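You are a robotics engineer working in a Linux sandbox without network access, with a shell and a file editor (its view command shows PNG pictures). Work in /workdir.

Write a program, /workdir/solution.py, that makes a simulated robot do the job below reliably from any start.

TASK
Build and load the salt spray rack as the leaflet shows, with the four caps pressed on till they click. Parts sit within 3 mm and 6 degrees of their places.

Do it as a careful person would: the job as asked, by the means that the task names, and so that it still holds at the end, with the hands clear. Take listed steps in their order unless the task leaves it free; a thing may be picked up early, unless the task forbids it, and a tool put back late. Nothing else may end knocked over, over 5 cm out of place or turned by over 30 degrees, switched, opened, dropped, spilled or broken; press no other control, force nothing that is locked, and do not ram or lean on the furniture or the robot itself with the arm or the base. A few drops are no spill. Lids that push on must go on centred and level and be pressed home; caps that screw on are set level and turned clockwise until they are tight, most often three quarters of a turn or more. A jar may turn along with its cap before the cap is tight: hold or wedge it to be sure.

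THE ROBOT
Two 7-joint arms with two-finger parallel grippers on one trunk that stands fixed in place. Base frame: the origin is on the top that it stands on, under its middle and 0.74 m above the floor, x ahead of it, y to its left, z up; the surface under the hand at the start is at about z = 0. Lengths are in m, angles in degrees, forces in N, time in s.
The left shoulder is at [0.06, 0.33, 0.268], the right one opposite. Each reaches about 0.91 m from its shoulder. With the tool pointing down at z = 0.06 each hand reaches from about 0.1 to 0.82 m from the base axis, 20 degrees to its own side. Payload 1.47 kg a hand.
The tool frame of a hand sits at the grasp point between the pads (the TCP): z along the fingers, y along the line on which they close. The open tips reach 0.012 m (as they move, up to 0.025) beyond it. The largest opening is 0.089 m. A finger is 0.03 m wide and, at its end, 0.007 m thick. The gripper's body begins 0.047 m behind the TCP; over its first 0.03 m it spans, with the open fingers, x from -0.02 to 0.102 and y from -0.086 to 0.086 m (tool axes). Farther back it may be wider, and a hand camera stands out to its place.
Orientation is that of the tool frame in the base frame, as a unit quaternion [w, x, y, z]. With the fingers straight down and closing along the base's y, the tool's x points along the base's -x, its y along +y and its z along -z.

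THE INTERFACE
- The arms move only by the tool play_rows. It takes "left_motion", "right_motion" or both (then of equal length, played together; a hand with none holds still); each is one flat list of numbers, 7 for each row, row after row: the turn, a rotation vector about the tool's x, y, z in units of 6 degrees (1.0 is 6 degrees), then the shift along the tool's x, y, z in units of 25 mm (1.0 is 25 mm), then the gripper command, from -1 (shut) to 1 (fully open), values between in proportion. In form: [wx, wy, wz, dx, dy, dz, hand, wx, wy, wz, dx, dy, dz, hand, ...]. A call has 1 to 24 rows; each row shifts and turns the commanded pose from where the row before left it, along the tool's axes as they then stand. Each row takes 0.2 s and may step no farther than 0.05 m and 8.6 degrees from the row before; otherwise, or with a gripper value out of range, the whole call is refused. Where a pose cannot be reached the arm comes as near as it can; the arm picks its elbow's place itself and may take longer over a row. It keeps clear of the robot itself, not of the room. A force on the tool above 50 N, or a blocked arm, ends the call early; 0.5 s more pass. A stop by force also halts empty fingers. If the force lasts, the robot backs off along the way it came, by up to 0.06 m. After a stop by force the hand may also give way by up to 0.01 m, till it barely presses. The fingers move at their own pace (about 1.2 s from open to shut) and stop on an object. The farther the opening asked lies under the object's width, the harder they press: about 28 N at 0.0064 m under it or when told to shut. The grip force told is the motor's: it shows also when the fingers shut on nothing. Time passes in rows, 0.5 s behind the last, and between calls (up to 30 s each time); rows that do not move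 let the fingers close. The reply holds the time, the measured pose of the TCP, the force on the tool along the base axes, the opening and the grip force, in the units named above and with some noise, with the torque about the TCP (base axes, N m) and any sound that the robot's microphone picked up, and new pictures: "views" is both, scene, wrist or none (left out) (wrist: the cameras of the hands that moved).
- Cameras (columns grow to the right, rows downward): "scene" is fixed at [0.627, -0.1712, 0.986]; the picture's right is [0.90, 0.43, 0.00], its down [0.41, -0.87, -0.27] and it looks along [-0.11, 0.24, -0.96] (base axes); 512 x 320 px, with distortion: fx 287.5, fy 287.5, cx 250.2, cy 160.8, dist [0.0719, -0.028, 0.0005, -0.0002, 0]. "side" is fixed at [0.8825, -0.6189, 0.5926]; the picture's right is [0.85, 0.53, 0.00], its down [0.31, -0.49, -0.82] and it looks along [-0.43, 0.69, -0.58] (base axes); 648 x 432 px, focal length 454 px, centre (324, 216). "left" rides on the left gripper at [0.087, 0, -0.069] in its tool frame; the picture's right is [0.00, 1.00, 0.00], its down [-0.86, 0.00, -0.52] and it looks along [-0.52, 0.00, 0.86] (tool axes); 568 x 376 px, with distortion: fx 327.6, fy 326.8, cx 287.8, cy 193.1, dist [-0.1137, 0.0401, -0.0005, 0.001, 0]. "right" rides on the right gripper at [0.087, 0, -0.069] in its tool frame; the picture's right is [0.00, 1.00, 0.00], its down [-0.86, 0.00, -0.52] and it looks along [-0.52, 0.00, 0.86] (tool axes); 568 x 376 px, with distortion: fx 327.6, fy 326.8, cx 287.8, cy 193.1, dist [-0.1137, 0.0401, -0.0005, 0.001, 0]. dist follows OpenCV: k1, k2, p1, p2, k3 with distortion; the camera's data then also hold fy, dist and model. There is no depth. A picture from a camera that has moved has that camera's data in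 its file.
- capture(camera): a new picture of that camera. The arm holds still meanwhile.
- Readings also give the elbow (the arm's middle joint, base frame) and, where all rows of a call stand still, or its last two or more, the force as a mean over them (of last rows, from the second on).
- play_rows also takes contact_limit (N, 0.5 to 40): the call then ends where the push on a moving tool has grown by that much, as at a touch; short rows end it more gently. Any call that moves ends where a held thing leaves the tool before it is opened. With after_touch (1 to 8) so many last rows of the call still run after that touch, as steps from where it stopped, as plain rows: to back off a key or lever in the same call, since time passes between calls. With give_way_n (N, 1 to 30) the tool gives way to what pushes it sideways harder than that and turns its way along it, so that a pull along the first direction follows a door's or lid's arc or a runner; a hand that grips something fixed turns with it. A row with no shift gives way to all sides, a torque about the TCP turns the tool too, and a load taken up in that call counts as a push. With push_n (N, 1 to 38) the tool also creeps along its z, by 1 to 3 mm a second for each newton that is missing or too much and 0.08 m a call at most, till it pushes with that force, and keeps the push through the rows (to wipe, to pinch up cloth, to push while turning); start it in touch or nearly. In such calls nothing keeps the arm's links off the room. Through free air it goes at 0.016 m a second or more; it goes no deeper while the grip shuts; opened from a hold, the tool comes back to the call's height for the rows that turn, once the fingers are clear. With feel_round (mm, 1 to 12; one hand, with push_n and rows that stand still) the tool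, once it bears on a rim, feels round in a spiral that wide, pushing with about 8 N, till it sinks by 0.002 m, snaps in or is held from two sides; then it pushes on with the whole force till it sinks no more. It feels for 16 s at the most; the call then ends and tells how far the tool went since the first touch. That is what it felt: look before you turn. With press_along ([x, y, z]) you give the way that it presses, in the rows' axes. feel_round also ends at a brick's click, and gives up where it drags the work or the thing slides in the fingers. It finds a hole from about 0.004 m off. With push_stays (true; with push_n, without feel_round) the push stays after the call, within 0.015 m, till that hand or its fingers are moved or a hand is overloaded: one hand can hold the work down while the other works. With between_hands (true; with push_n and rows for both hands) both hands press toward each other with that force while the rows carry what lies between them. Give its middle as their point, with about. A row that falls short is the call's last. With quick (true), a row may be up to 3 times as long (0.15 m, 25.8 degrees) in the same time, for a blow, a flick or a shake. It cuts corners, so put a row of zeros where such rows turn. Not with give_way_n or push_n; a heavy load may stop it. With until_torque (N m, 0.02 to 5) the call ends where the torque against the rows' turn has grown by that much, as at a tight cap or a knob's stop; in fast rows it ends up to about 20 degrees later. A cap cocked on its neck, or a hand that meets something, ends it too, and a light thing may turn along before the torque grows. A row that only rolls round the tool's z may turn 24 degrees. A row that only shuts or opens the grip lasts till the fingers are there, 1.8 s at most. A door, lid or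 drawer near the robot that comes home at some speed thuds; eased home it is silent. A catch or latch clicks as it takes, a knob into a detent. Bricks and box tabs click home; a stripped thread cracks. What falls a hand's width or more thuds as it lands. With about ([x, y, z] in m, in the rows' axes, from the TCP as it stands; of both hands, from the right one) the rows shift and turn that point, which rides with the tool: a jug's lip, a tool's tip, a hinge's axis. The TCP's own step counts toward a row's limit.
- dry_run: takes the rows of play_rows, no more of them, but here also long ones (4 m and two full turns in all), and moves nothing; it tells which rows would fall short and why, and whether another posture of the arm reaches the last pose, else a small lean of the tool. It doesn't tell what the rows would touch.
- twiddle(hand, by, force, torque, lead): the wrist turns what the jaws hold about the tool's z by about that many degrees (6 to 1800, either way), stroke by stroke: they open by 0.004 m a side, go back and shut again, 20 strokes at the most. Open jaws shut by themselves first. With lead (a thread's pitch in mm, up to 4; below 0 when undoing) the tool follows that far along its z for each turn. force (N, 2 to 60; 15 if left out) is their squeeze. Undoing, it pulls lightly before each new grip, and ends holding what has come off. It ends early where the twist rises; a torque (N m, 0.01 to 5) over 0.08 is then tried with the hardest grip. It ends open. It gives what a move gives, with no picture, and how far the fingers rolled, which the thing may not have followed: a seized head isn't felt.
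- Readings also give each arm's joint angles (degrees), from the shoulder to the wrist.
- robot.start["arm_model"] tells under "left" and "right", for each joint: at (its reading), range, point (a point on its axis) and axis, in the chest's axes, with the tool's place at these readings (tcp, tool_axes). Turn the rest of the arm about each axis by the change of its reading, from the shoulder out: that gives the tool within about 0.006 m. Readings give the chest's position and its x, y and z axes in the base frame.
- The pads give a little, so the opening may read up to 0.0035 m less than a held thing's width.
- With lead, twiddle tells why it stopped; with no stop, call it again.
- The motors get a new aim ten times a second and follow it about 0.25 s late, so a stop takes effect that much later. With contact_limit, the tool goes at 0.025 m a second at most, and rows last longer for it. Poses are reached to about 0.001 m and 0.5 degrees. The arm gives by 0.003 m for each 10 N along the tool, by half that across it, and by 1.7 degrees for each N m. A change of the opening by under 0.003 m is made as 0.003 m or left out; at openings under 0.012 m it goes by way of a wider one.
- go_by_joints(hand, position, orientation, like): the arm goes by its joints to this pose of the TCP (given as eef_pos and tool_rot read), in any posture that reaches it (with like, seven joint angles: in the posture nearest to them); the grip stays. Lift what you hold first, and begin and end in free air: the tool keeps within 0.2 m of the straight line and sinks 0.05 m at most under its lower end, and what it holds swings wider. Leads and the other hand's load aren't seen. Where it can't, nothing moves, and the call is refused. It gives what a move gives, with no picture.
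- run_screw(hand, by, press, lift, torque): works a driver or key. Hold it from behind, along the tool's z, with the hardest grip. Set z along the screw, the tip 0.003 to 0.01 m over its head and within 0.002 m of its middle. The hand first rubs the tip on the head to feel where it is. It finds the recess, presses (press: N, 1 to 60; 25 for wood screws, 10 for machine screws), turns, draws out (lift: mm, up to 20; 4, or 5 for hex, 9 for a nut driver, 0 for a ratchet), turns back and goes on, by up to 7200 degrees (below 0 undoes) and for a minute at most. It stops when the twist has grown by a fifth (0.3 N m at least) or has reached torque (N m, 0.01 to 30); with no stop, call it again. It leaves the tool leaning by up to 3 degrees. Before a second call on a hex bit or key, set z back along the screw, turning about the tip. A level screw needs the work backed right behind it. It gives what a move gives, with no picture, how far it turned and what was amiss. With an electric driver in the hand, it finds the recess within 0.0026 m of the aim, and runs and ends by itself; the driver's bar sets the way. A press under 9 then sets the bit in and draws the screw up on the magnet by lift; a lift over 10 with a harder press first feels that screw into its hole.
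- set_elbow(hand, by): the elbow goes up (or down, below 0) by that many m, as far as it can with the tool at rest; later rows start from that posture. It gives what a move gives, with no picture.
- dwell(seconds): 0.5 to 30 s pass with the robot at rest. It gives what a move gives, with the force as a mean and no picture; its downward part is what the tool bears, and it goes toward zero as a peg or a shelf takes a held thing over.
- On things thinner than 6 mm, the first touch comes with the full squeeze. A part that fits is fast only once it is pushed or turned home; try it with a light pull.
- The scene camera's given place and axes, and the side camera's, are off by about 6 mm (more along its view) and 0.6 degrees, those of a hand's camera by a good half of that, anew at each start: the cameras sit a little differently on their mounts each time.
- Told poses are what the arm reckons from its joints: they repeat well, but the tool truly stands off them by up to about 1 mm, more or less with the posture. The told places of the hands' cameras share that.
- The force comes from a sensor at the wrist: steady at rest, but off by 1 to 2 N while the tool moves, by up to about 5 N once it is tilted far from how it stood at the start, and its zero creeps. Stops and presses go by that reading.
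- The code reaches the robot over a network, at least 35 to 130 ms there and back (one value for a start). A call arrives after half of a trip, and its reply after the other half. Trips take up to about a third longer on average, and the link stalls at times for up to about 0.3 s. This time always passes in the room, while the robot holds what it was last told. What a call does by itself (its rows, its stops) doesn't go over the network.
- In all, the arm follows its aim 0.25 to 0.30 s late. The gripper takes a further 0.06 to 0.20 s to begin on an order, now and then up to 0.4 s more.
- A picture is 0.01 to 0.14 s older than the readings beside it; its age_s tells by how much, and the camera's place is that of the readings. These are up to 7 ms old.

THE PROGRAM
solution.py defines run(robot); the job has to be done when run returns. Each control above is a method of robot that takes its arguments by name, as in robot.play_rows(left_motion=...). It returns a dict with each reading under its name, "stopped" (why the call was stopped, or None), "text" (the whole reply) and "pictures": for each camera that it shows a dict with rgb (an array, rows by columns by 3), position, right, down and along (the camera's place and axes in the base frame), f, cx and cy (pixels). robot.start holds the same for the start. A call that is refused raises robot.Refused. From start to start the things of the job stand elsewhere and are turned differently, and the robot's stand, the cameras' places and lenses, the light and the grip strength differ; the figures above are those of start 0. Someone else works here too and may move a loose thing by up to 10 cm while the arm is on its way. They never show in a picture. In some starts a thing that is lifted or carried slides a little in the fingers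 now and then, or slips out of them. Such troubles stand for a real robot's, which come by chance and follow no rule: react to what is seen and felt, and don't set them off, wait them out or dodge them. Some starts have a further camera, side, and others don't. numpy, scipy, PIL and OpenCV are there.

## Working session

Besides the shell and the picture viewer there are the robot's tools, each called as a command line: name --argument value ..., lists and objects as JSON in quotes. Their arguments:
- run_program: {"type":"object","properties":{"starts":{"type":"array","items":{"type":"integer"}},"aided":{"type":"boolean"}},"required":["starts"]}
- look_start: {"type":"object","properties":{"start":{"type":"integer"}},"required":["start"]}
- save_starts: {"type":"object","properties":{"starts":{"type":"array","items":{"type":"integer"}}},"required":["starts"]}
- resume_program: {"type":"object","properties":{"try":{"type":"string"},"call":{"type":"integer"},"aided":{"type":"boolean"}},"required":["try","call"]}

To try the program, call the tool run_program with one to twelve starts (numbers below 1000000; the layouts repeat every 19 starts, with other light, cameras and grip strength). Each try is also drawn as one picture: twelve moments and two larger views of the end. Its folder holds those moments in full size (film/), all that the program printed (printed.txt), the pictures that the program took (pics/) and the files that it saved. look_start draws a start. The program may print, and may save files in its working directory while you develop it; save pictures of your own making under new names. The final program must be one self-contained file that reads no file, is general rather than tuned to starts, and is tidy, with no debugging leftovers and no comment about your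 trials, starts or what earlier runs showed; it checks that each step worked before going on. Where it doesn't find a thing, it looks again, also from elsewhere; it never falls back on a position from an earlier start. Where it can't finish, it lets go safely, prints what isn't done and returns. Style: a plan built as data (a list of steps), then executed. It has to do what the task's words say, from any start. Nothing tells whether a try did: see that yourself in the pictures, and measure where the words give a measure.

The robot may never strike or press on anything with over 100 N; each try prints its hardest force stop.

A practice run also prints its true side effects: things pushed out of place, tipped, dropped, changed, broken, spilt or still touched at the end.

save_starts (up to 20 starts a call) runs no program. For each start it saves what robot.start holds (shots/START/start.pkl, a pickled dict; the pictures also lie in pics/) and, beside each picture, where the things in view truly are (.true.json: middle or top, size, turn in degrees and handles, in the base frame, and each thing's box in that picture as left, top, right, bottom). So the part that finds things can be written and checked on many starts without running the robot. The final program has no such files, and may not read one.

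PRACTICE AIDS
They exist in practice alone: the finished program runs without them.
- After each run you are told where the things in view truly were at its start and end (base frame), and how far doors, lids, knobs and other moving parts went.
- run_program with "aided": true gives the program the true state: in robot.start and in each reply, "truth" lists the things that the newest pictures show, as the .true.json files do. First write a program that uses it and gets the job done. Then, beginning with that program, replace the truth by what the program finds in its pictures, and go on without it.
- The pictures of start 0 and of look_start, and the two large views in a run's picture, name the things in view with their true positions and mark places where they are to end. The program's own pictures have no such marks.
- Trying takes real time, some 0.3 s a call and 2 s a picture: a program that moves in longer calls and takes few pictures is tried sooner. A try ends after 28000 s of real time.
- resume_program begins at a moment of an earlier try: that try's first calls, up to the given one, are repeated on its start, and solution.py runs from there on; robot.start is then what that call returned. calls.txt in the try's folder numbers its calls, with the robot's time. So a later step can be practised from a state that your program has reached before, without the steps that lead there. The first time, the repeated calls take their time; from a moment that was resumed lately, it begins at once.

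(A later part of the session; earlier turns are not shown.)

```bash
cd /workdir && cat src/d_arm.py src/e_bench.py
```

```text
# ---------------------------------------------------------------------- arms

UPPER_ARM, FOREARM, WRIST_OFFSET, TOOL_LENGTH = 0.2977, 0.3512, 0.076, 0.247
POINTING_DOWN = turn(X, 180)
SLANT = 25      # between the fingers and the line of sight to what is looked at


class Trouble(Exception):
    """Something went wrong that another look and another try may mend."""


class Dropped(Trouble):
    """The held part has left the fingers."""


class Lost(Trouble):
    """A loose part is no longer where it was seen."""

    def __init__(self, thing):
        super().__init__(f"the {thing.kind.name} is not where it was")
        self.thing = thing


class DeadEnd(Trouble):
    """Something that few more tries are worth spending on."""


def in_rows(start, goal):
    """The way from one pose to another, in steps that a row can take."""
    step = difference(start, goal)
    count = int(max(norm(step[:3]) / 0.045, np.degrees(norm(step[3:])) / 8)) + 1
    return [nudged(start, step * index / count) for index in range(1, count)] + [goal]


class Arm:
    """One arm with its hand and camera. The robot's rows are steps on from the pose in `at`."""

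    def __init__(self, robot, name, readings):
        self.robot, self.name, self.readings = robot, name, readings
        self.shoulder = np.add(readings["chest position"], readings["arm_model"][name]["point"][0])
        self.side = np.sign(self.shoulder[1])
        self.at, self.asked = self.measured, WIDEST
        self.camera = Camera()
        self.mount = inv(self.at) @ camera_pose(readings["pictures"][name])
        self.home = pose((0.42, 0.50 * self.side, 0.36)) @ turn(Z, 20 * self.side) @ POINTING_DOWN
        self.held = self.grasp = self.rested = None      # the held thing has its pose in the tool frame
        self.heard = Counter()

    def read(self, what):
        return np.array(self.readings[f"{self.name}_{what}"])

    @property
    def measured(self):
        return pose(self.read("eef_pos"), Rotation.from_quat(np.roll(self.read("tool_rot"), -1)).as_matrix())

    @property
    def opening(self):
        return float(self.read("opening"))

    @property
    def clicks(self):
        return self.heard["snap"] + self.heard["click"]

    @property
    def load(self):
        """The held thing, where it is now."""
        return Thing(self.held.kind, self.measured @ self.held.pose)

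    def outward(self, position, pointing=-Z):
        """The level direction from the shoulder to the wrist."""
        return unit((position - TOOL_LENGTH * pointing - self.shoulder) * (1, 1, 0))

    def untwisted(self, position, pointing):
        """The tool pose for which the last joint stands at about the middle of its range."""
        x, y, _ = self.outward(position, pointing)
        return pose(position) @ swing(-Z, pointing) @ turn(Z, np.degrees(np.arctan2(y, x))) @ POINTING_DOWN

    def twist(self, tool):
        return np.degrees(difference(self.untwisted(tool[:3, 3], tool[:3, 2]), tool)[5])

    def joints(self, tool):
        """Shoulder, elbow and wrist with the elbow up, and how far short of its full stretch the arm is."""
        pointing, outward = tool[:3, 2], self.outward(tool[:3, 3], tool[:3, 2])
        flange = tool[:3, 3] - TOOL_LENGTH * pointing
        along = unit(flange - self.shoulder) - 0.3 * Z
        wrist = flange - WRIST_OFFSET * unit(along - pointing * (along @ pointing))
        span = norm(wrist - self.shoulder)
        bend = np.arccos(np.clip((UPPER_ARM ** 2 + span ** 2 - FOREARM ** 2) / (2 * UPPER_ARM * span), -1, 1))
        rise = np.arcsin((wrist - self.shoulder)[2] / span) + bend
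        elbow = self.shoulder + UPPER_ARM * (np.cos(rise) * outward + np.sin(rise) * Z)
        return self.shoulder, elbow, wrist, UPPER_ARM + FOREARM - span

    def reaches(self, tool):
        _, _, wrist, spare = self.joints(tool)
        return 0.012 < spare < 0.535 and norm((wrist - self.shoulder)[:2]) > 0.08 and abs(self.twist(tool)) < 145

    def strain(self, tool):
        """How awkward a pose is, from 0 to about 1."""
        spare = self.joints(tool)[3]
        stretched, folded = ramp(spare, 0.06, 0.01), ramp(spare, 0.48, 0.535)
        crossed = ramp(-tool[1, 3] * self.side, 0.2, 0.35)
        return (stretched + folded + ramp(abs(self.twist(tool)), 60, 145)) / 2 + 2 * crossed

    def path(self, start, goal, stride=0.04):
        """Poses from one to another, with the last joint turning the way that stays within its range."""
        twists = self.twist(start), self.twist(goal)
        turning = angle(start[:3, 2], goal[:3, 2]) + abs(twists[1] - twists[0])
        turning += angle(*(self.outward(end[:3, 3], end[:3, 2]) for end in (start, goal)))
        count = int(max(norm(goal[:3, 3] - start[:3, 3]) / stride, turning / 7)) + 1
        poses = []
        for share in np.arange(1, count) / count:
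            blend = start + share * (goal - start)
            poses.append(self.untwisted(blend[:3, 3], unit(blend[:3, 2])) @ turn(Z, np.interp(share, (0, 1), twists)))
        return poses + [goal]

    def viewpoint(self, target, heading, away, lean=0, slant=SLANT):
        """The tool pose that has the camera look at a spot, toward a heading and from that far away."""
        tool = turn(np.cross(self.outward(target), Z), lean) @ turn(Z, heading + 180) @ POINTING_DOWN
        return pose(target - apply(tool, self.mount[:3, 3] + away * apply(turn(Y, -slant), Z))) @ tool

    def rows(self, poses):
        steps = [difference(a, b) for a, b in zip([self.at] + poses, poses)]
        grip = np.clip(2 * self.asked / WIDEST - 1, -1, 1)
        return {f"{self.name}_motion": [float(number) for step in steps
                                        for number in (*np.degrees(step[3:]) / 6, *step[:3] / 0.025, grip)]}

    def can_follow(self, poses):
        stride = len(poses) // 24 + 1
        return "fall short" not in self.robot.dry_run(**self.rows(poses[::-stride][::-1]))["text"]

    def play(self, poses, **options):
        """Moves through the poses. Tells whether it got to the end without being stopped."""
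        poses = [row for a, b in zip([self.at] + poses, poses) for row in in_rows(a, b)]
        for first in range(0, len(poses), 24):
            batch = poses[first:first + 24]
            reply = self.robot.play_rows(**self.rows(batch), views="none", **options)
            self.readings.update(reply)
            self.heard.update(sound for sound in ("snap", "click", "pop") if sound in str(reply.get("heard")))
            self.at = self.measured if reply["stopped"] else batch[-1]
            if self.held and ("left the tool" in str(reply["stopped"]) or self.opening < self.grasp.width * 0.4):
                raise Dropped(f"the {self.held.kind.name} left the fingers")
            if reply["stopped"]:
                return False
        return True

    def move(self, goal, stride=0.04, **options):
        return self.play(self.path(self.at, goal, stride), **options)

    def hone(self, goal):
        """Moves to a pose, then takes out what the readings still show it to be off by."""
        self.move(goal, 0.015)
        for _ in range(3):
            error = difference(self.measured, goal)
            if norm(error[:2]) < 0.00035 and abs(error[2]) < 0.001 and norm(error[3:]) < 0.004:
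                break
            self.at = self.measured
            self.move(goal)

    def open(self, opening=WIDEST):
        self.held = None
        if opening != self.asked:
            self.asked = opening
            self.play([self.at])

    def shut(self):
        self.asked = 0
        self.play([self.at])
        self.play([self.at])

    def feel_round(self):
        self.play([self.at] * 2, push_n=9, feel_round=4)
        self.at = self.measured

    def raise_elbow(self):
        if self.read("elbow")[2] < self.joints(self.at)[1][2] - 0.04:
            self.readings.update(self.robot.set_elbow(hand=self.name, by=0.25))

    def look(self):
        return View(self.robot.capture(camera=self.name)["pictures"][self.name], self.camera, self.mount, self.opening)


# --------------------------------------------------------------------- bench

BENCH = (0.12, -0.60), (0.82, 0.56)
HAND_SKIN = skin(HAND + fingers(0.022))
FINGER_SKIN = skin(fingers(0.022)[:4], 0.002)


class Bench:
    """What is known to be where: the base, the leaflet, the board under the kit and the parts."""

    def __init__(self):
        self.base = self.leaflet = self.mat = None
        self.loose, self.built = [], {}
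        self.clutter = self.at_first = np.zeros((0, 3))

    @property
    def things(self):
        return [thing for thing in (self.base, self.leaflet) if thing] + self.loose + list(self.built.values())

    def others(self, *things):
        return [other for other in self.things if other not in things]

    def seat(self, step):
        return self.base.pose @ shift(z=0.012) @ pose(step.place)

    def chart_mat(self, views):
        """Finds the green board, and takes whatever unknown stands on it for clutter to keep off."""
        for view in views:
            view.allow_for(self.things)
        spots = lattice(BENCH, 0.003, MAT_TOP)
        green = agreement("green", views, spots, 0.5)
        sure = cv2.morphologyEx(np.uint8(green > 0.7), cv2.MORPH_OPEN, np.ones((5, 5))) > 0
        if not sure.any():
            raise Trouble("the kit board is not in sight")
        middle, size, yaw = cv2.minAreaRect(np.float32(spots[sure][:, :2]))
        self.mat = Thing(MAT, shift(*middle) @ turn(Z, yaw + 90 * (size[0] > size[1])))
        fit([self.mat], [view for view in views if view.pose[2, 3] > 0.35], (3, 3, 0.1, 0.1, 0.1, 1))
        spots = spots.reshape(-1, 3)
        taken = cv2.morphologyEx(np.uint8(green < 0.3), cv2.MORPH_OPEN, np.ones((2, 2))).ravel() > 0
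        for thing in self.loose:
            if thing.position[2] > 0.035:       # a tall part hides the holder that it stands in
                taken |= thing.distance(spots + 0.015 * Z) < 0.006
        taken = spots[taken & (self.off_mat(spots) < -0.008)]
        self.clutter = np.vstack([taken + height * Z for height in (0.005, 0.015, 0.025)])
        self.at_first = self.cloud()

    def off_mat(self, points):
        """How far outside the board's edge points lie, as seen from above."""
        return (abs(apply(inv(self.mat.pose), points)[:, :2]) - MAT.vertices[:, :2].max(0)).max(1)

    def ground(self, area, *without):
        """For a spacing, gives the spots within an area on which a thing may rest."""
        def spots_at(spacing):
            spots = lattice(np.clip(area, *BENCH), spacing, 0).reshape(-1, 3)
            edge = self.off_mat(spots)
            levels = [spots[edge > -0.01], spots[edge < 0.01] + MAT_TOP * Z]
            for thing in self.others(*without):
                if thing.kind in (BASE, RAIL):
                    top = spots + (thing.position[2] + thing.kind.solids[0].top) * Z
                    levels.append(top[thing.distance(top) < 0.005])
            return np.vstack(levels)
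        return spots_at

    def carry_rack(self, motion):
        """Books that the base has slid over the board, with all that is on it."""
        motion = levelled(motion @ self.base.pose, BASE_MIDDLE) @ inv(self.base.pose)
        for thing in (self.base, *self.built.values()):
            thing.pose = motion @ thing.pose

    def cloud(self, *without):
        """Points on everything that is in the way, but for these things."""
        clutter = self.clutter
        for thing in without:
            clutter = clutter[thing.distance(clutter) > 0.004]
        return np.vstack([clutter, -Z] + [apply(thing.pose, thing.kind.skin) for thing in self.others(*without)])

    def room(self, arm, tool, opening, cloud, held=None):
        """How much room the hand, what it holds and the arm have at a pose."""
        local, solids = apply(inv(tool), cloud), HAND + fingers(opening)
        local = np.vstack([local[norm(local + 0.11 * Z, axis=1) < 0.23], Z])
        gaps = [distance(solids, local).min(), apply(tool, vertices_of(HAND))[:, 2].min() - MAT_TOP]
        if held:
            gaps.append(held.distance(local).min())
        if self.leaflet:
            shoulder, elbow, wrist, _ = arm.joints(tool)
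            links = np.vstack([np.linspace(shoulder, elbow, 10)[3:], np.linspace(elbow, wrist, 12)])
            gaps.append(self.leaflet.distance(links).min() - 0.055)
            gaps.append(self.leaflet.distance(apply(tool, vertices_of(solids))).min() - 0.004)
        return min(gaps)

    def tips_over_floor(self, tool, opening):
        """How far the ends of the fingers stay above the top or the board, whichever is under them."""
        tips = apply(tool, finger_ends(opening))
        return (tips[:, 2] - MAT_TOP * (self.off_mat(tips) < 0.0015)).min()

    def free_spots(self, arms):
        """Places on the board that are and were bare, those first that have room and that both arms reach well."""
        spots, cloud = lattice(BENCH, 0.02, MAT_TOP).reshape(-1, 3), np.vstack([self.cloud(), self.at_first])
        spots = spots[self.off_mat(spots) < -0.02]
        room = (cdist(spots[:, :2], cloud[:, :2]) - 0.3 * np.minimum(cloud[:, 2], 0.12)).min(1)
        spots, room = spots[room > 0.015], room[room > 0.015]
        reach = np.max([norm(spots - arm.shoulder, axis=1) for arm in arms], axis=0)
        cramped, at_the_edge = ramp(room, 0.045, 0.015), ramp(self.off_mat(spots), -0.055, -0.02)
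        return spots[np.argsort(reach + 0.25 * cramped + 0.12 * at_the_edge)]

    def next_step(self, kind):
        return next(step for step in PLAN if step.kind is kind and step not in self.built)

    def by_the_rack(self, thing):
        """Whether a part has fallen where it gets harder to take as the rack grows."""
        return thing.fallen and self.base.distance(thing.position[None] * (1, 1, 0) + BASE_MIDDLE * Z)[0] < 0.03

    def in_the_way(self, step):
        """The loose parts that lie where the part of a step has to go."""
        seated = apply(self.seat(step), step.kind.skin[:200])
        way = np.vstack([seated + lift * Z for lift in (0, step.kind.depth, 0.08)])
        return [thing for thing in self.loose if thing.distance(way).min() < 0.01]

    def missing(self, kind):
        return sum(step.kind is kind for step in PLAN) - sum(thing.kind is kind for thing in self.things)

    def likenesses(self, kind, views, area, count, *without, fallen=False):
        """What may be loose parts of a kind within an area, the best first. Fallen ones may also lean anywhere."""
        def space(spacing):
            level = lattice(np.clip(area, *BENCH), spacing, 0).reshape(-1, 3)
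            return np.vstack([level + height * Z for height in np.arange(0.012, 0.12, 0.005)])

        known, distinct = self.others(*without), []
        for view in views:
            view.allow_for(known)
        found = list(detect(kind, kind.rests, views, self.ground(area, *without), count))
        if fallen and not any(thing.score > 0.75 for thing in found):
            found += detect(kind, kind.tumbles, views, space, count, LOOSE)
        for thing in sorted(found, key=lambda thing: -thing.score):
            if not any(map(thing.overlaps, known + distinct)):
                distinct.append(thing)
        return distinct

    def adopt(self, kind, views):
        """Looks through the views for the parts of a kind that are not accounted for."""
        found = self.likenesses(kind, views, BENCH, 2 * self.missing(kind) + 2)
        self.loose += [thing for thing in found[:self.missing(kind)] if thing.score > 0.3]

    def recognise(self, thing, views):
        """A loose part as the views show it at or near its place, or None."""
        found = self.likenesses(thing.kind, views, around(thing.position, 0.035), 2, thing, fallen=thing.fallen)
        unmoved = Thing(thing.kind, thing.pose, looks=thing.looks)
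        if not found or found[0].score < 0.6:
            fit([unmoved], views, (3, 3, 3, 6, 6, 10), (7, 5, 4, 3, 2, 2))
            found += [unmoved] if unmoved.score > 0.6 else []
        best = max(found, key=lambda seen: seen.score, default=None)
        return slid(best, views) if best and best.score > thing.kind.least else None

    def track(self, thing, views, slack, reaches=(7, 5, 4, 3, 2, 2), frame=np.eye(4)):
        """A thing as the views show it near where it was, with how well they do."""
        for view in views:
            view.allow_for(self.others(thing))
        seen = Thing(thing.kind, thing.pose, looks=thing.looks)
        fit([seen], views, slack, reaches, frame)
        return seen
```

```bash
cd /workdir && cat src/f_job.py; cat dev.py; cat lg.sh
```

```text
# -------------------------------------------------------- moving and looking

SWEEP = [(0.28, 0.25, 180), (0.47, 0.30, 180), (0.47, 0.33, -90), (0.47, 0.28, 90), (0.50, 0.02, 90)]
LEVEL = (4, 4, 0.4, 0.2, 0.2, 4)
FINGER_GREY = (1.045, 1.0, 0.955)


class Scout:
    """Takes the hands about the bench without touching anything, and finds out where things are."""

    def __init__(self, robot):
        readings = dict(robot.start)
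        self.arms = [Arm(robot, name, readings) for name in ("right", "left")]
        self.bench = Bench()
        self.active = self.arms[0]
        self.looks = []         # each spot that was looked at, with the line of sight

    def partner(self, arm):
        return self.arms[arm is self.arms[0]]

    def raised(self, arm, tool, height):
        """The pose lifted till hand and load are above that height, and drawn in if that is out of reach."""
        corners = vertices_of(HAND + fingers(arm.asked))
        if arm.held:
            corners = np.vstack([corners, apply(arm.held.pose, arm.held.kind.vertices)])
        tool = shift(z=max(height - apply(tool, corners)[:, 2].min(), 0)) @ tool
        while arm.joints(tool)[3] < 0.012 and tool[0, 3] > 0.3:
            tool = pose(-0.005 * arm.outward(tool[:3, 3], tool[:3, 2])) @ tool
        return tool

    def travel(self, arm, goal, alone=True):
        """Goes up, across and down to a pose by the lowest way that is clear. Tells whether there is one."""
        other = self.partner(arm)
        if alone:
            self.park(other)
            self.active = arm
        arm.at = arm.measured
        cloud = np.vstack([self.bench.cloud(), apply(other.at, HAND_SKIN)])
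        opening = arm.opening if arm.held else arm.asked

        def clear(a, b, room):
            return all(self.bench.room(arm, tool, opening, cloud, arm.held) > room for tool in arm.path(a, b, 0.025))

        for height in (0.13, 0.17, 0.22, 0.29):
            start, end = self.raised(arm, arm.at, height), self.raised(arm, goal, height)
            across = (end - start)[:3, 3] * (1, 1, 0)
            slanted = pose(unit(across) * min(start[2, 3] - arm.at[2, 3], norm(across) / 2)) @ start
            if arm.held and arm.reaches(slanted) and clear(arm.at, slanted, 0.008):
                start = slanted
            if not (clear(start, end, 0.012) and clear(end, goal, 0.002)):
                continue
            stops = [arm.at, start, end, goal]
            legs = [arm.path(a, b) for a, b in zip(stops, stops[1:]) if norm(a - b) > 0.002]
            if legs and not arm.can_follow(sum(legs, [])):
                continue
            for leg in legs:
                if not arm.play(leg):
                    raise Trouble(f"the {arm.name} arm was stopped on its way")
            arm.raise_elbow()
            return True
        return False

    def park(self, arm):
        if norm(arm.at - arm.home) > 0.05:
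            if not self.travel(arm, arm.home, alone=False):
                arm.move(self.raised(arm, arm.at, 0.3))
                arm.move(arm.home)

    def look(self, target, away, subject=None, along=np.zeros(3)):
        """A picture of a spot from a new side on which it shows well, if need be along some axis."""
        obstacles = cKDTree(self.bench.cloud(*[subject] if subject else []))
        rays = [ray for spot, ray in self.looks[::-1] if norm(spot - target) < 0.01]
        earlier = list(zip((2, 2, 0.7, 0.5, 0.3, 0.3), rays))
        cloud, options = self.bench.cloud(), []
        for arm, heading, lean, farther in product(self.arms, range(0, 360, 20), (0, 15, 30), (0, 0.07)):
            tool = arm.viewpoint(target, heading, away + farther, lean)
            if not arm.held and arm.reaches(tool):
                ray = apply(tool, arm.mount[:3, 3]) - target
                hidden = ramp(obstacles.query(np.linspace(target, target + ray, 16)[2:])[0].min(), 0.022, 0.005)
                stale = sum(weight * ramp(angle(ray, old), 42, 10) for weight, old in earlier)
                cost = stale + 2 * hidden - 6 * abs(unit(ray) @ along) + lean / 50 + 10 * farther + arm.strain(tool) / 2
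                cost += abs(arm.twist(tool) - arm.twist(arm.at)) / 500 + 0.4 * (arm is not self.active)
                options.append((cost + norm(target - arm.shoulder) * 3, arm, tool, ray))
        for _, arm, tool, ray in sorted(options, key=lambda option: option[0]):
            if self.bench.room(arm, tool, WIDEST, cloud) > 0.015:
                arm.asked = WIDEST
                if self.travel(arm, tool):
                    self.looks.append((target, ray))
                    return arm.look()
        raise Trouble("no place to look from")

    def look_around(self, target, away, count, subject=None):
        return [self.look(target, away, subject) for _ in range(count)]

    def sweep(self, offset=0.0):
        """Pictures of the whole bench from high up."""
        views = []
        for arm in self.arms:
            for x, y, heading in SWEEP:
                target = np.array((x + offset, y * arm.side, 0))
                arm.asked = WIDEST
                if self.travel(arm, arm.viewpoint(target, -heading * arm.side + 600 * offset, 0.48)):
                    views.append(arm.look())
        return views

    def find_fixture(self, kind, views, area, support):
        """The base, the leaflet or the nearer of the rails that are built in."""
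        sites = search(kind, kind.rests, views, lambda spacing: lattice(area, spacing, support).reshape(-1, 3), 3)
        ranks = {Thing(kind, where): rank for rank, ways in enumerate(sites) for _, where in ways}
        for thing in ranks:
            fit([thing], views, (10, 10, 0.4, 0.3, 0.3, 6), (12, 10, 8, 6, 5, 4, 3, 3))
        best = max(ranks, default=None,
                   key=lambda thing: thing.score - 0.04 * ranks[thing] - 5 * (kind is RAIL) * thing.position[0])
        if not best or best.score < 0.2:
            raise Trouble(f"the {kind.name} is not in sight")
        if kind is not LEAFLET and best.pose[0, 0] < 0:
            best.pose = best.pose @ turn(Z, 180)
        return best

    def find_rack(self):
        """Looks whether the base, with all that is on it, still stands where it did, and follows it if not."""
        bench = self.bench
        views = self.look_around(bench.base.position + 0.04 * Z, 0.31, 3)
        landmark = bench.built.get(next(step for step in PLAN if step.kind is RAIL), bench.base)
        seen = bench.track(landmark, views, LEVEL)
        if seen.score < 0.45:
            for view in views:
                view.allow_for([])
            with suppress(Trouble):
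                found = self.find_fixture(landmark.kind, views, around(seen.position, 0.12), landmark.foot)
                seen = found if found.score > seen.score + 0.15 else seen
        if seen.score > 0.35:
            bench.carry_rack(seen.pose @ inv(landmark.pose))
        return views

    def calibrate(self, arm, far_views):
        """Finds how a hand's camera sits on its mount, by looking at the base from three sides."""
        base, views = self.bench.base, [view for view in far_views if view.camera is arm.camera]
        for heading in (90, 180, 270)[::int(arm.side)]:
            if self.travel(arm, arm.viewpoint(base.position + 0.02 * X, heading, 0.28)):
                views.append(arm.look())
        seen = [Thing(BASE, levelled(base.pose, BASE_MIDDLE))] + [Thing(RAIL, rail.pose) for rail in self.bench.loose]
        slacks = [(10, 10, 0.02, 0.02, 0.02, 5)] + [LOOSE] * len(self.bench.loose)
        fit(seen, views, slacks, (14, 12, 10, 8, 6, 4, 3, 2, 2, 2), camera=arm.camera)
        if seen[0].score < 0.55:
            arm.camera.error[:] = 0
            raise Trouble(f"the {arm.name} camera does not agree with the base")
        base.pose = seen[0].pose
        return views

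    def balance_colours(self, views):
        """Sets each camera's gains so that the base shows as a plain grey; till that is found, by the fingers."""
        def greys(view):
            if not self.bench.base:
                return view.raw[cv2.erode(np.uint8(view.bare > 0), np.ones((25, 25)), borderValue=0) > 0] / FINGER_GREY
            spots = apply(self.bench.base.pose, lattice(((-0.03, -0.07), (0.04, 0.07)), 0.02, 0.012).reshape(-1, 3))
            return view.lookup(view.raw, view.project(spots[view.sees(spots)]))

        for arm in self.arms:
            samples = np.vstack([np.zeros((0, 3))] + [greys(view) for view in views if view.camera is arm.camera])
            if len(samples):
                gains = np.float32(1 / np.median(samples, axis=0))
                arm.camera.gains = gains / gains.mean()
        for view in views:
            view.update()

    def survey(self, offset):
        """Finds everything on the bench."""
        bench = self.bench
        views = self.sweep(offset)
        bench.base, bench.loose = None, []
        self.balance_colours(views)
        bench.base = self.find_fixture(BASE, views, ((0.25, -0.45), (0.72, 0.45)), MAT_TOP)
        self.balance_colours(views)
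        bench.leaflet = self.find_fixture(LEAFLET, views, ((0.10, -0.35), (0.50, 0.35)), 0)
        bench.chart_mat(views)
        bench.adopt(RAIL, views)
        views = [view for arm in self.arms[::-1] for view in self.calibrate(arm, views)]
        self.balance_colours(views)
        bench.leaflet.pose = bench.track(bench.leaflet, views, (10, 10, 0.4, 0.3, 1, 6)).pose
        bench.loose = []
        for kind in PARTS:
            bench.adopt(kind, views)
        bench.chart_mat(views)

    def scans(self, near):
        """Sets of pictures, each with the area that it shows: around a spot first, then all over the bench."""
        for away, reach in ((0.30, 0.14), (0.40, 0.22)):
            yield self.look_around(near * (1, 1, 0), away, 3), around(near, reach)
        yield self.sweep(0.02), BENCH
        for spot in (self.bench.mat.position + y * Y for y in (0, -0.26, 0.26)):
            yield self.look_around(spot, 0.34, 4), around(spot, 0.2)

    def confirm(self, thing):
        """Tells whether a look from close by shows a part at or near its place."""
        with suppress(Trouble):
            self.examine(thing)
            return True
        return False

    def hunt(self, kind, near):
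        """Finds the missing parts of a kind, and on the way those that were knocked off their places around a spot."""
        bench, checked = self.bench, []
        if bench.missing(kind) <= 0:
            return
        neighbours = [thing for thing in bench.loose if norm((thing.position - near)[:2]) < 0.15]
        for views, area in self.scans(near):
            while neighbours:
                if bench.track(thing := neighbours.pop(), views, RESTING).score < 0.45 and not self.confirm(thing):
                    bench.loose.remove(thing)
            for sought in filter(bench.missing, PARTS):
                for thing in bench.likenesses(sought, views, area, 4, fallen=area is not BENCH)[:3]:
                    new = not any(map(thing.overlaps, checked + bench.loose))
                    if new and thing.score > 0.15 and bench.missing(sought) > 0:
                        thing.fallen = True
                        (bench.loose if self.confirm(thing) else checked).append(thing)
            if bench.missing(kind) <= 0:
                return
        raise DeadEnd(f"a {kind.name} is nowhere to be seen")

    def examine(self, thing):
        """Finds a loose part's exact pose from close by."""
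        bench, kind = self.bench, thing.kind
        top = thing.position + (0.03 * thing.axis if kind is COUPON else 0)
        views = self.look_around(top, 0.27 if kind is RAIL else 0.20, 2, thing)
        for last in (False, True):
            found = bench.recognise(thing, views)
            if last or found and found.score > 0.6:
                break
            views.append(self.look(top, 0.22, thing))
        if not found:
            raise Lost(thing)
        if kind is CAP:
            found = righted(found, views)
        thing.pose, thing.score, thing.looks = found.pose, found.score, found.looks


# ---- DEV logging (not part of the final program)
import time as _time, traceback as _tb, json as _json
np.set_printoptions(precision=1, suppress=True, linewidth=250)
_S = {'log': None, 'rd': None, 'calls': 0, 'pics': 0, 'depth': 0, 'events': []}
def _log(*a):
    if _S['log'] is None: _S['log'] = open('log.txt', 'w')
    print(f"{_S['calls']:4d}", ' ' * _S['depth'], *a, file=_S['log'], flush=True)
def _f(x):
    if isinstance(x, Thing): return f"{x.kind.name}{x.position * 1e3} t{angle(x.axis, Z):.0f} s{x.score:.2f}"
    if isinstance(x, Arm): return x.name
    if isinstance(x, Step): return x.text
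    if isinstance(x, Kind): return x.name
    if isinstance(x, np.ndarray) and x.shape == (4, 4): return f"P{x[:3, 3] * 1e3}"
    if isinstance(x, np.ndarray) and x.shape == (3,): return f"{x * 1e3}"
    if isinstance(x, Grasp): return f"{x.role}/{x.lean}"
    if isinstance(x, View): return f"v{x.n}"
    if isinstance(x, (list, tuple)): return '[' + ', '.join(_f(y) for y in x[:5]) + ']' if not (x and isinstance(x[0], (int, float)) and len(x) > 4) else ''
    if isinstance(x, (float, np.floating)): return f"{x:.4g}"
    return '' if callable(x) or x is None else str(x)[:90]
def _wrap(cls, name, after=None):
    orig = getattr(cls, name)
    def w(self, *a, **k):
        _log('>', name, *[_f(x) for x in a]); _S['depth'] += 1
        try:
            r = orig(self, *a, **k)
        except Trouble as e:
            _S['depth'] -= 1
            if not hasattr(e, 'logged'): e.logged = 1; _log('!!', name, e); _S['events'].append(f"{_S['calls']}:{str(e)[:44]}")
            raise
        _S['depth'] -= 1
        extra = after(self, *a) if after else ''
        if r is not None or extra: _log('<', name, _f(r), extra)
        return r
    setattr(cls, name, w)
for _n in ('survey', 'hunt', 'attempt', 'take', 'set_down', 'hand_over', 'insert', 'press', 'press_home', 'verify', 'inspect', 'mend', 'aim', 'find_rack', 'feel_in', 'lower'): _wrap(Builder, _n)
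_wrap(Builder, 'calibrate', lambda s, a, v: f"{a.camera.error[:3] * 1e3} {np.round(np.degrees(a.camera.error[3:]), 2).tolist()} {_f(s.bench.base)}")
_wrap(Builder, 'examine', lambda s, t: _f(t))
def _after(cls, name, fn):
    orig = getattr(cls, name)
    def w(self, *a, **k):
        r = orig(self, *a, **k); m = fn(self, r, *a, **k)
        if m: _log(name, m)
        return r
    setattr(cls, name, w)
_after(Builder, 'find_fixture', lambda s, r, *a: _f(r))
_after(Builder, 'sight', lambda s, r, step, v: f"{step.text} {_f(v)} {_f(r[0])} off {(r[0].position - s.bench.seat(step)[:3, 3]) * 1e3}")
_after(Builder, 'travel', lambda s, r, arm, goal, alone=True: '' if r else f"NO WAY {arm.name} {_f(goal)}")
_after(Builder, 'close_on', lambda s, r, arm, t, g: f"{r} {arm.name} {_f(g)} w{arm.opening * 1e3:.1f} F{arm.read('grasp_force')} off{difference(arm.measured, t.pose @ g.pose)[:3] * 1e3} tw{arm.twist(arm.at):.0f}")
_after(Bench, 'adopt', lambda s, r, kind, *a: ' | '.join(_f(t) for t in s.loose if t.kind is kind) or kind.name + ' none')
_after(Bench, 'chart_mat', lambda s, r, v: f"{_f(s.mat)} clutter {len(s.clutter)}")
_after(Bench, 'track', lambda s, r, t, v, slack, reaches=0, frame=np.eye(4): f"{t.kind.name} {_f(v)} d{frame[:3, :3].T @ (r.position - t.position) * 1e3} r{np.degrees(frame[:3, :3].T @ t.pose[:3, :3] @ difference(t.pose, r.pose)[3:])} s{r.score:.2f}")
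_after(Arm, 'hone', lambda s, r, goal: f"{(s.measured - goal)[:3, 3] * 1e3} {np.degrees(difference(goal, s.measured)[3:])}")
_look = Arm.look
def _look2(self):
    v = _look(self); v.n = _S['calls']; _S['pics'] += 1
    _json.dump({'error': self.camera.error.tolist(), 'gains': self.camera.gains.tolist(), 'mount': self.mount.tolist(), 'opening': self.opening,
                'held': self.held and [self.held.kind.name, self.held.pose.tolist()],
                'things': [[t.kind.name, t.pose.tolist()] for t in _S['b'].bench.things]}, open(f"state_{v.n:03d}.json", 'w'))
    return v
Arm.look = _look2
_init = Builder.__init__
def _init2(self, robot): _init(self, robot); _S['b'] = self
Builder.__init__ = _init2
class _Robot:
    def __init__(self, r): self._r = r; self.start = r.start; self.Refused = r.Refused
    def __getattr__(self, n):
        def call(**k):
            _S['calls'] += 1
            try: r = getattr(self._r, n)(**k)
            except self.Refused as e: _log('REFUSED', n, e); raise
            h = 'left' if 'left_motion' in k else 'right'
            if n == 'dry_run' and 'fall short' in r['text']: _log('dry', r['text'][:230].replace('\n', ' '))
            if n == 'play_rows' and (r['stopped'] or 'contact_limit' in k or r.get('heard') or np.abs(r[h + '_ft_force']).max() > 6):
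                _log('  .', h[0], np.array(r[h + '_eef_pos']) * 1e3, 'F', r[h + '_ft_force'], 'w', r[h + '_opening'], r.get('heard') or '', (r['stopped'] or '')[:50])
            if n == 'set_elbow': _log('set_elbow', k['hand'])
            if 't' in r: _S['t'] = r['t']
            if n == 'capture' and r.get('truth'):
                T = r['truth']['things'] if isinstance(r['truth'], dict) else r['truth']
                _S['truths'] = (_S.get('truths', []) + [T])[-3:]
                _S['truth'] = {(t['name'], *np.round(t['centre'], 2)): t for T in _S['truths'] for t in T if 'centre' in t}
            return r
        return call
_run = run
def run(robot):
    t0 = _time.time()
    try: _run(_Robot(robot))
    except _Enough: print("enough")
    except Exception: _log(_tb.format_exc()); print(_tb.format_exc()[-600:])
    print(f"calls {_S['calls']} pics {_S['pics']} t {_S.get('t')} real {_time.time() - t0:.0f}", _S['events'][:12])
_after(Builder, 'choose_pick', lambda s, r, t: t in s.bench.loose and _S['depth'] > 1 and r.arm and f"{r.cost:.1f} {r.arm.name} {_f(r.grasp)} c{r.grasp.cost:.1f} w{r.grasp.width * 1e3:.0f} open{r.opening * 1e3:.0f} way{np.round(r.way, 1)}")
_after(Bench, 'likenesses', lambda s, r, kind, views, area, count, *w, **k: not w and k and _f(views) + ' ' + _f(r[:3]) + ' TRUTH ' + _said(s, r, kind))
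_after(Bench, 'carry_rack', lambda s, r, m: f"{_f(s.base)} by {(s.base.position - apply(inv(m), s.base.position)) * 1e3} yaw {np.degrees(rotation_vector(s.base.pose))[2]:.2f}")


# ---- saved states, resuming and injected drops
import pickle as _pk
_K = {k.name: k for k in (BASE, LEAFLET, COUPON, POST, RAIL, CAP, BLACK_BOLT, YELLOW_BOLT)}
def _dump(b):
    B = b.bench; T = lambda t: (t.kind.name, t.pose, t.score, bool(t.looks), t.fallen)
    return dict(base=T(B.base), leaflet=T(B.leaflet), loose=[T(t) for t in B.loose], built=[PLAN.index(s) for s in B.built],
                mat=(np.ptp(B.mat.kind.vertices, axis=0)[:2], B.mat.pose), clutter=B.clutter, at_first=B.at_first, pressed=[PLAN.index(s) for s in b.pressed],
                arms=[(a.camera.error, a.camera.gains, a.mount, a.shoulder, a.asked) for a in b.arms], active=b.arms.index(b.active))
def _restore(b, d):
    B = b.bench; T = lambda t: Thing(_K[t[0]], t[1], t[2], COUPON.rests[0].looks if t[3] else None, t[4:] == (True,))
    B.base, B.leaflet, B.loose, B.clutter = T(d['base']), T(d['leaflet']), [T(t) for t in d['loose']], d['clutter']
    B.built = {PLAN[i]: Thing(PLAN[i].kind, B.seat(PLAN[i])) for i in d['built']}
    B.mat = Thing(MAT, d['mat'][1] @ turn(Z, 90 * (d['mat'][0][0] > d['mat'][0][1]))); b.pressed = {PLAN[i] for i in d['pressed']}
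    for a, s in zip(b.arms, d['arms']): a.camera.error, a.camera.gains, a.mount, a.shoulder, a.asked = s
    b.active = b.arms[d['active']]; B.at_first = d.get('at_first', B.cloud())
_advance = Builder.advance
class _Enough(Exception): pass
def _advance2(self):
    if not any(a.held for a in self.arms): _pk.dump(_dump(self), open(f"b_{_S['calls']:04d}.pkl", 'wb'))
    if len(self.undone) <= globals().get('UNTIL', -1): raise _Enough()
    return _advance(self)
Builder.advance = _advance2
if 'RESUME' in globals():
    def _survey(self, offset): _restore(self, _pk.load(open(RESUME, 'rb')))
    Builder.survey = _survey
    _rinit = _Robot.__init__
    def _rinit2(self, r):
        _rinit(self, r); self.start = {**_pk.load(open('/workdir/shots/0/start.pkl', 'rb')), **{k: v for k, v in r.start.items() if k != 'pictures'}}
        _S['calls'] = CALL
    _Robot.__init__ = _rinit2
# DROPS = {plan index: chance}: the fingers are opened at a random row of the first carry for that step
if 'DROPS' in globals():
    import random as _random, os as _os
    _rng = _random.Random(globals().get('SEED', _os.getcwd()))
    _take = Builder.take
    def _take2(self, thing):
        _S['drop'] = None
        arm = _take(self, thing); step = self.undone[0]
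        if _rng.random() < DROPS.pop(PLAN.index(step), 0) and arm.grasp.role == 'top':
            _S['drop'] = [arm, _rng.randint(*globals().get('ROWS', (0, 9)))]
        return arm
    Builder.take = _take2
    _rows = Arm.rows
    _play = Arm.play
    def _play2(self, poses, **options):
        d = _S.get('drop')
        if not (d and d[0] is self and self.held) or options: return _play(self, poses, **options)
        if d[1] >= len(poses): d[1] -= len(poses); return _play(self, poses, **options)
        _S['drop'] = None
        m = self.rows(poses[:min(24, d[1] + 3)]); key = next(iter(m))
        for i in range(d[1], len(m[key]) // 7): m[key][7 * i + 6] = 2 * (self.grasp.width + 0.008) / WIDEST - 1
        self.readings.update(self.robot.play_rows(**m, views='none')); self.at = self.measured
        _log('INJECTED DROP', self.held.kind.name, _f((poses[d[1]] @ self.held.pose)[:3, 3]))
        raise Dropped('injected ' + self.held.kind.name)
    Arm.play = _play2
def _truth(kind):
    word = {'black bolt': 'black', 'yellow bolt': 'yellow', 'post': 'rack post'}.get(kind.name, kind.name)
    return [t for t in _S.get('truth', {}).values() if word in t['name']]
def _said(s, r, kind, *a):
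    return ' | '.join(f"{np.array(t['centre']) * 1e3} t{t.get('tilt', 0)}" for t in _truth(kind)
                      if not any(norm(x.position - t['centre']) < 0.005 for x in s.things if x.kind is kind))

#!/bin/sh
# lg.sh RUN FROM TO [maxlines]
d=$(ls -d /workdir/runs/*$1* | tail -1)
awk -v a=$2 -v b=$3 '$1>=a && $1<=b' $d/log.txt | grep -v 'hone\|feel_in\|< take\|> aim\|< aim True\|> verify\|> examine' | sed 's/  */ /g; s/stopped in row [0-9]* ([a-z]* hand): /STOP /' | cut -c1-${5:-135} | head -${4:-100}
```

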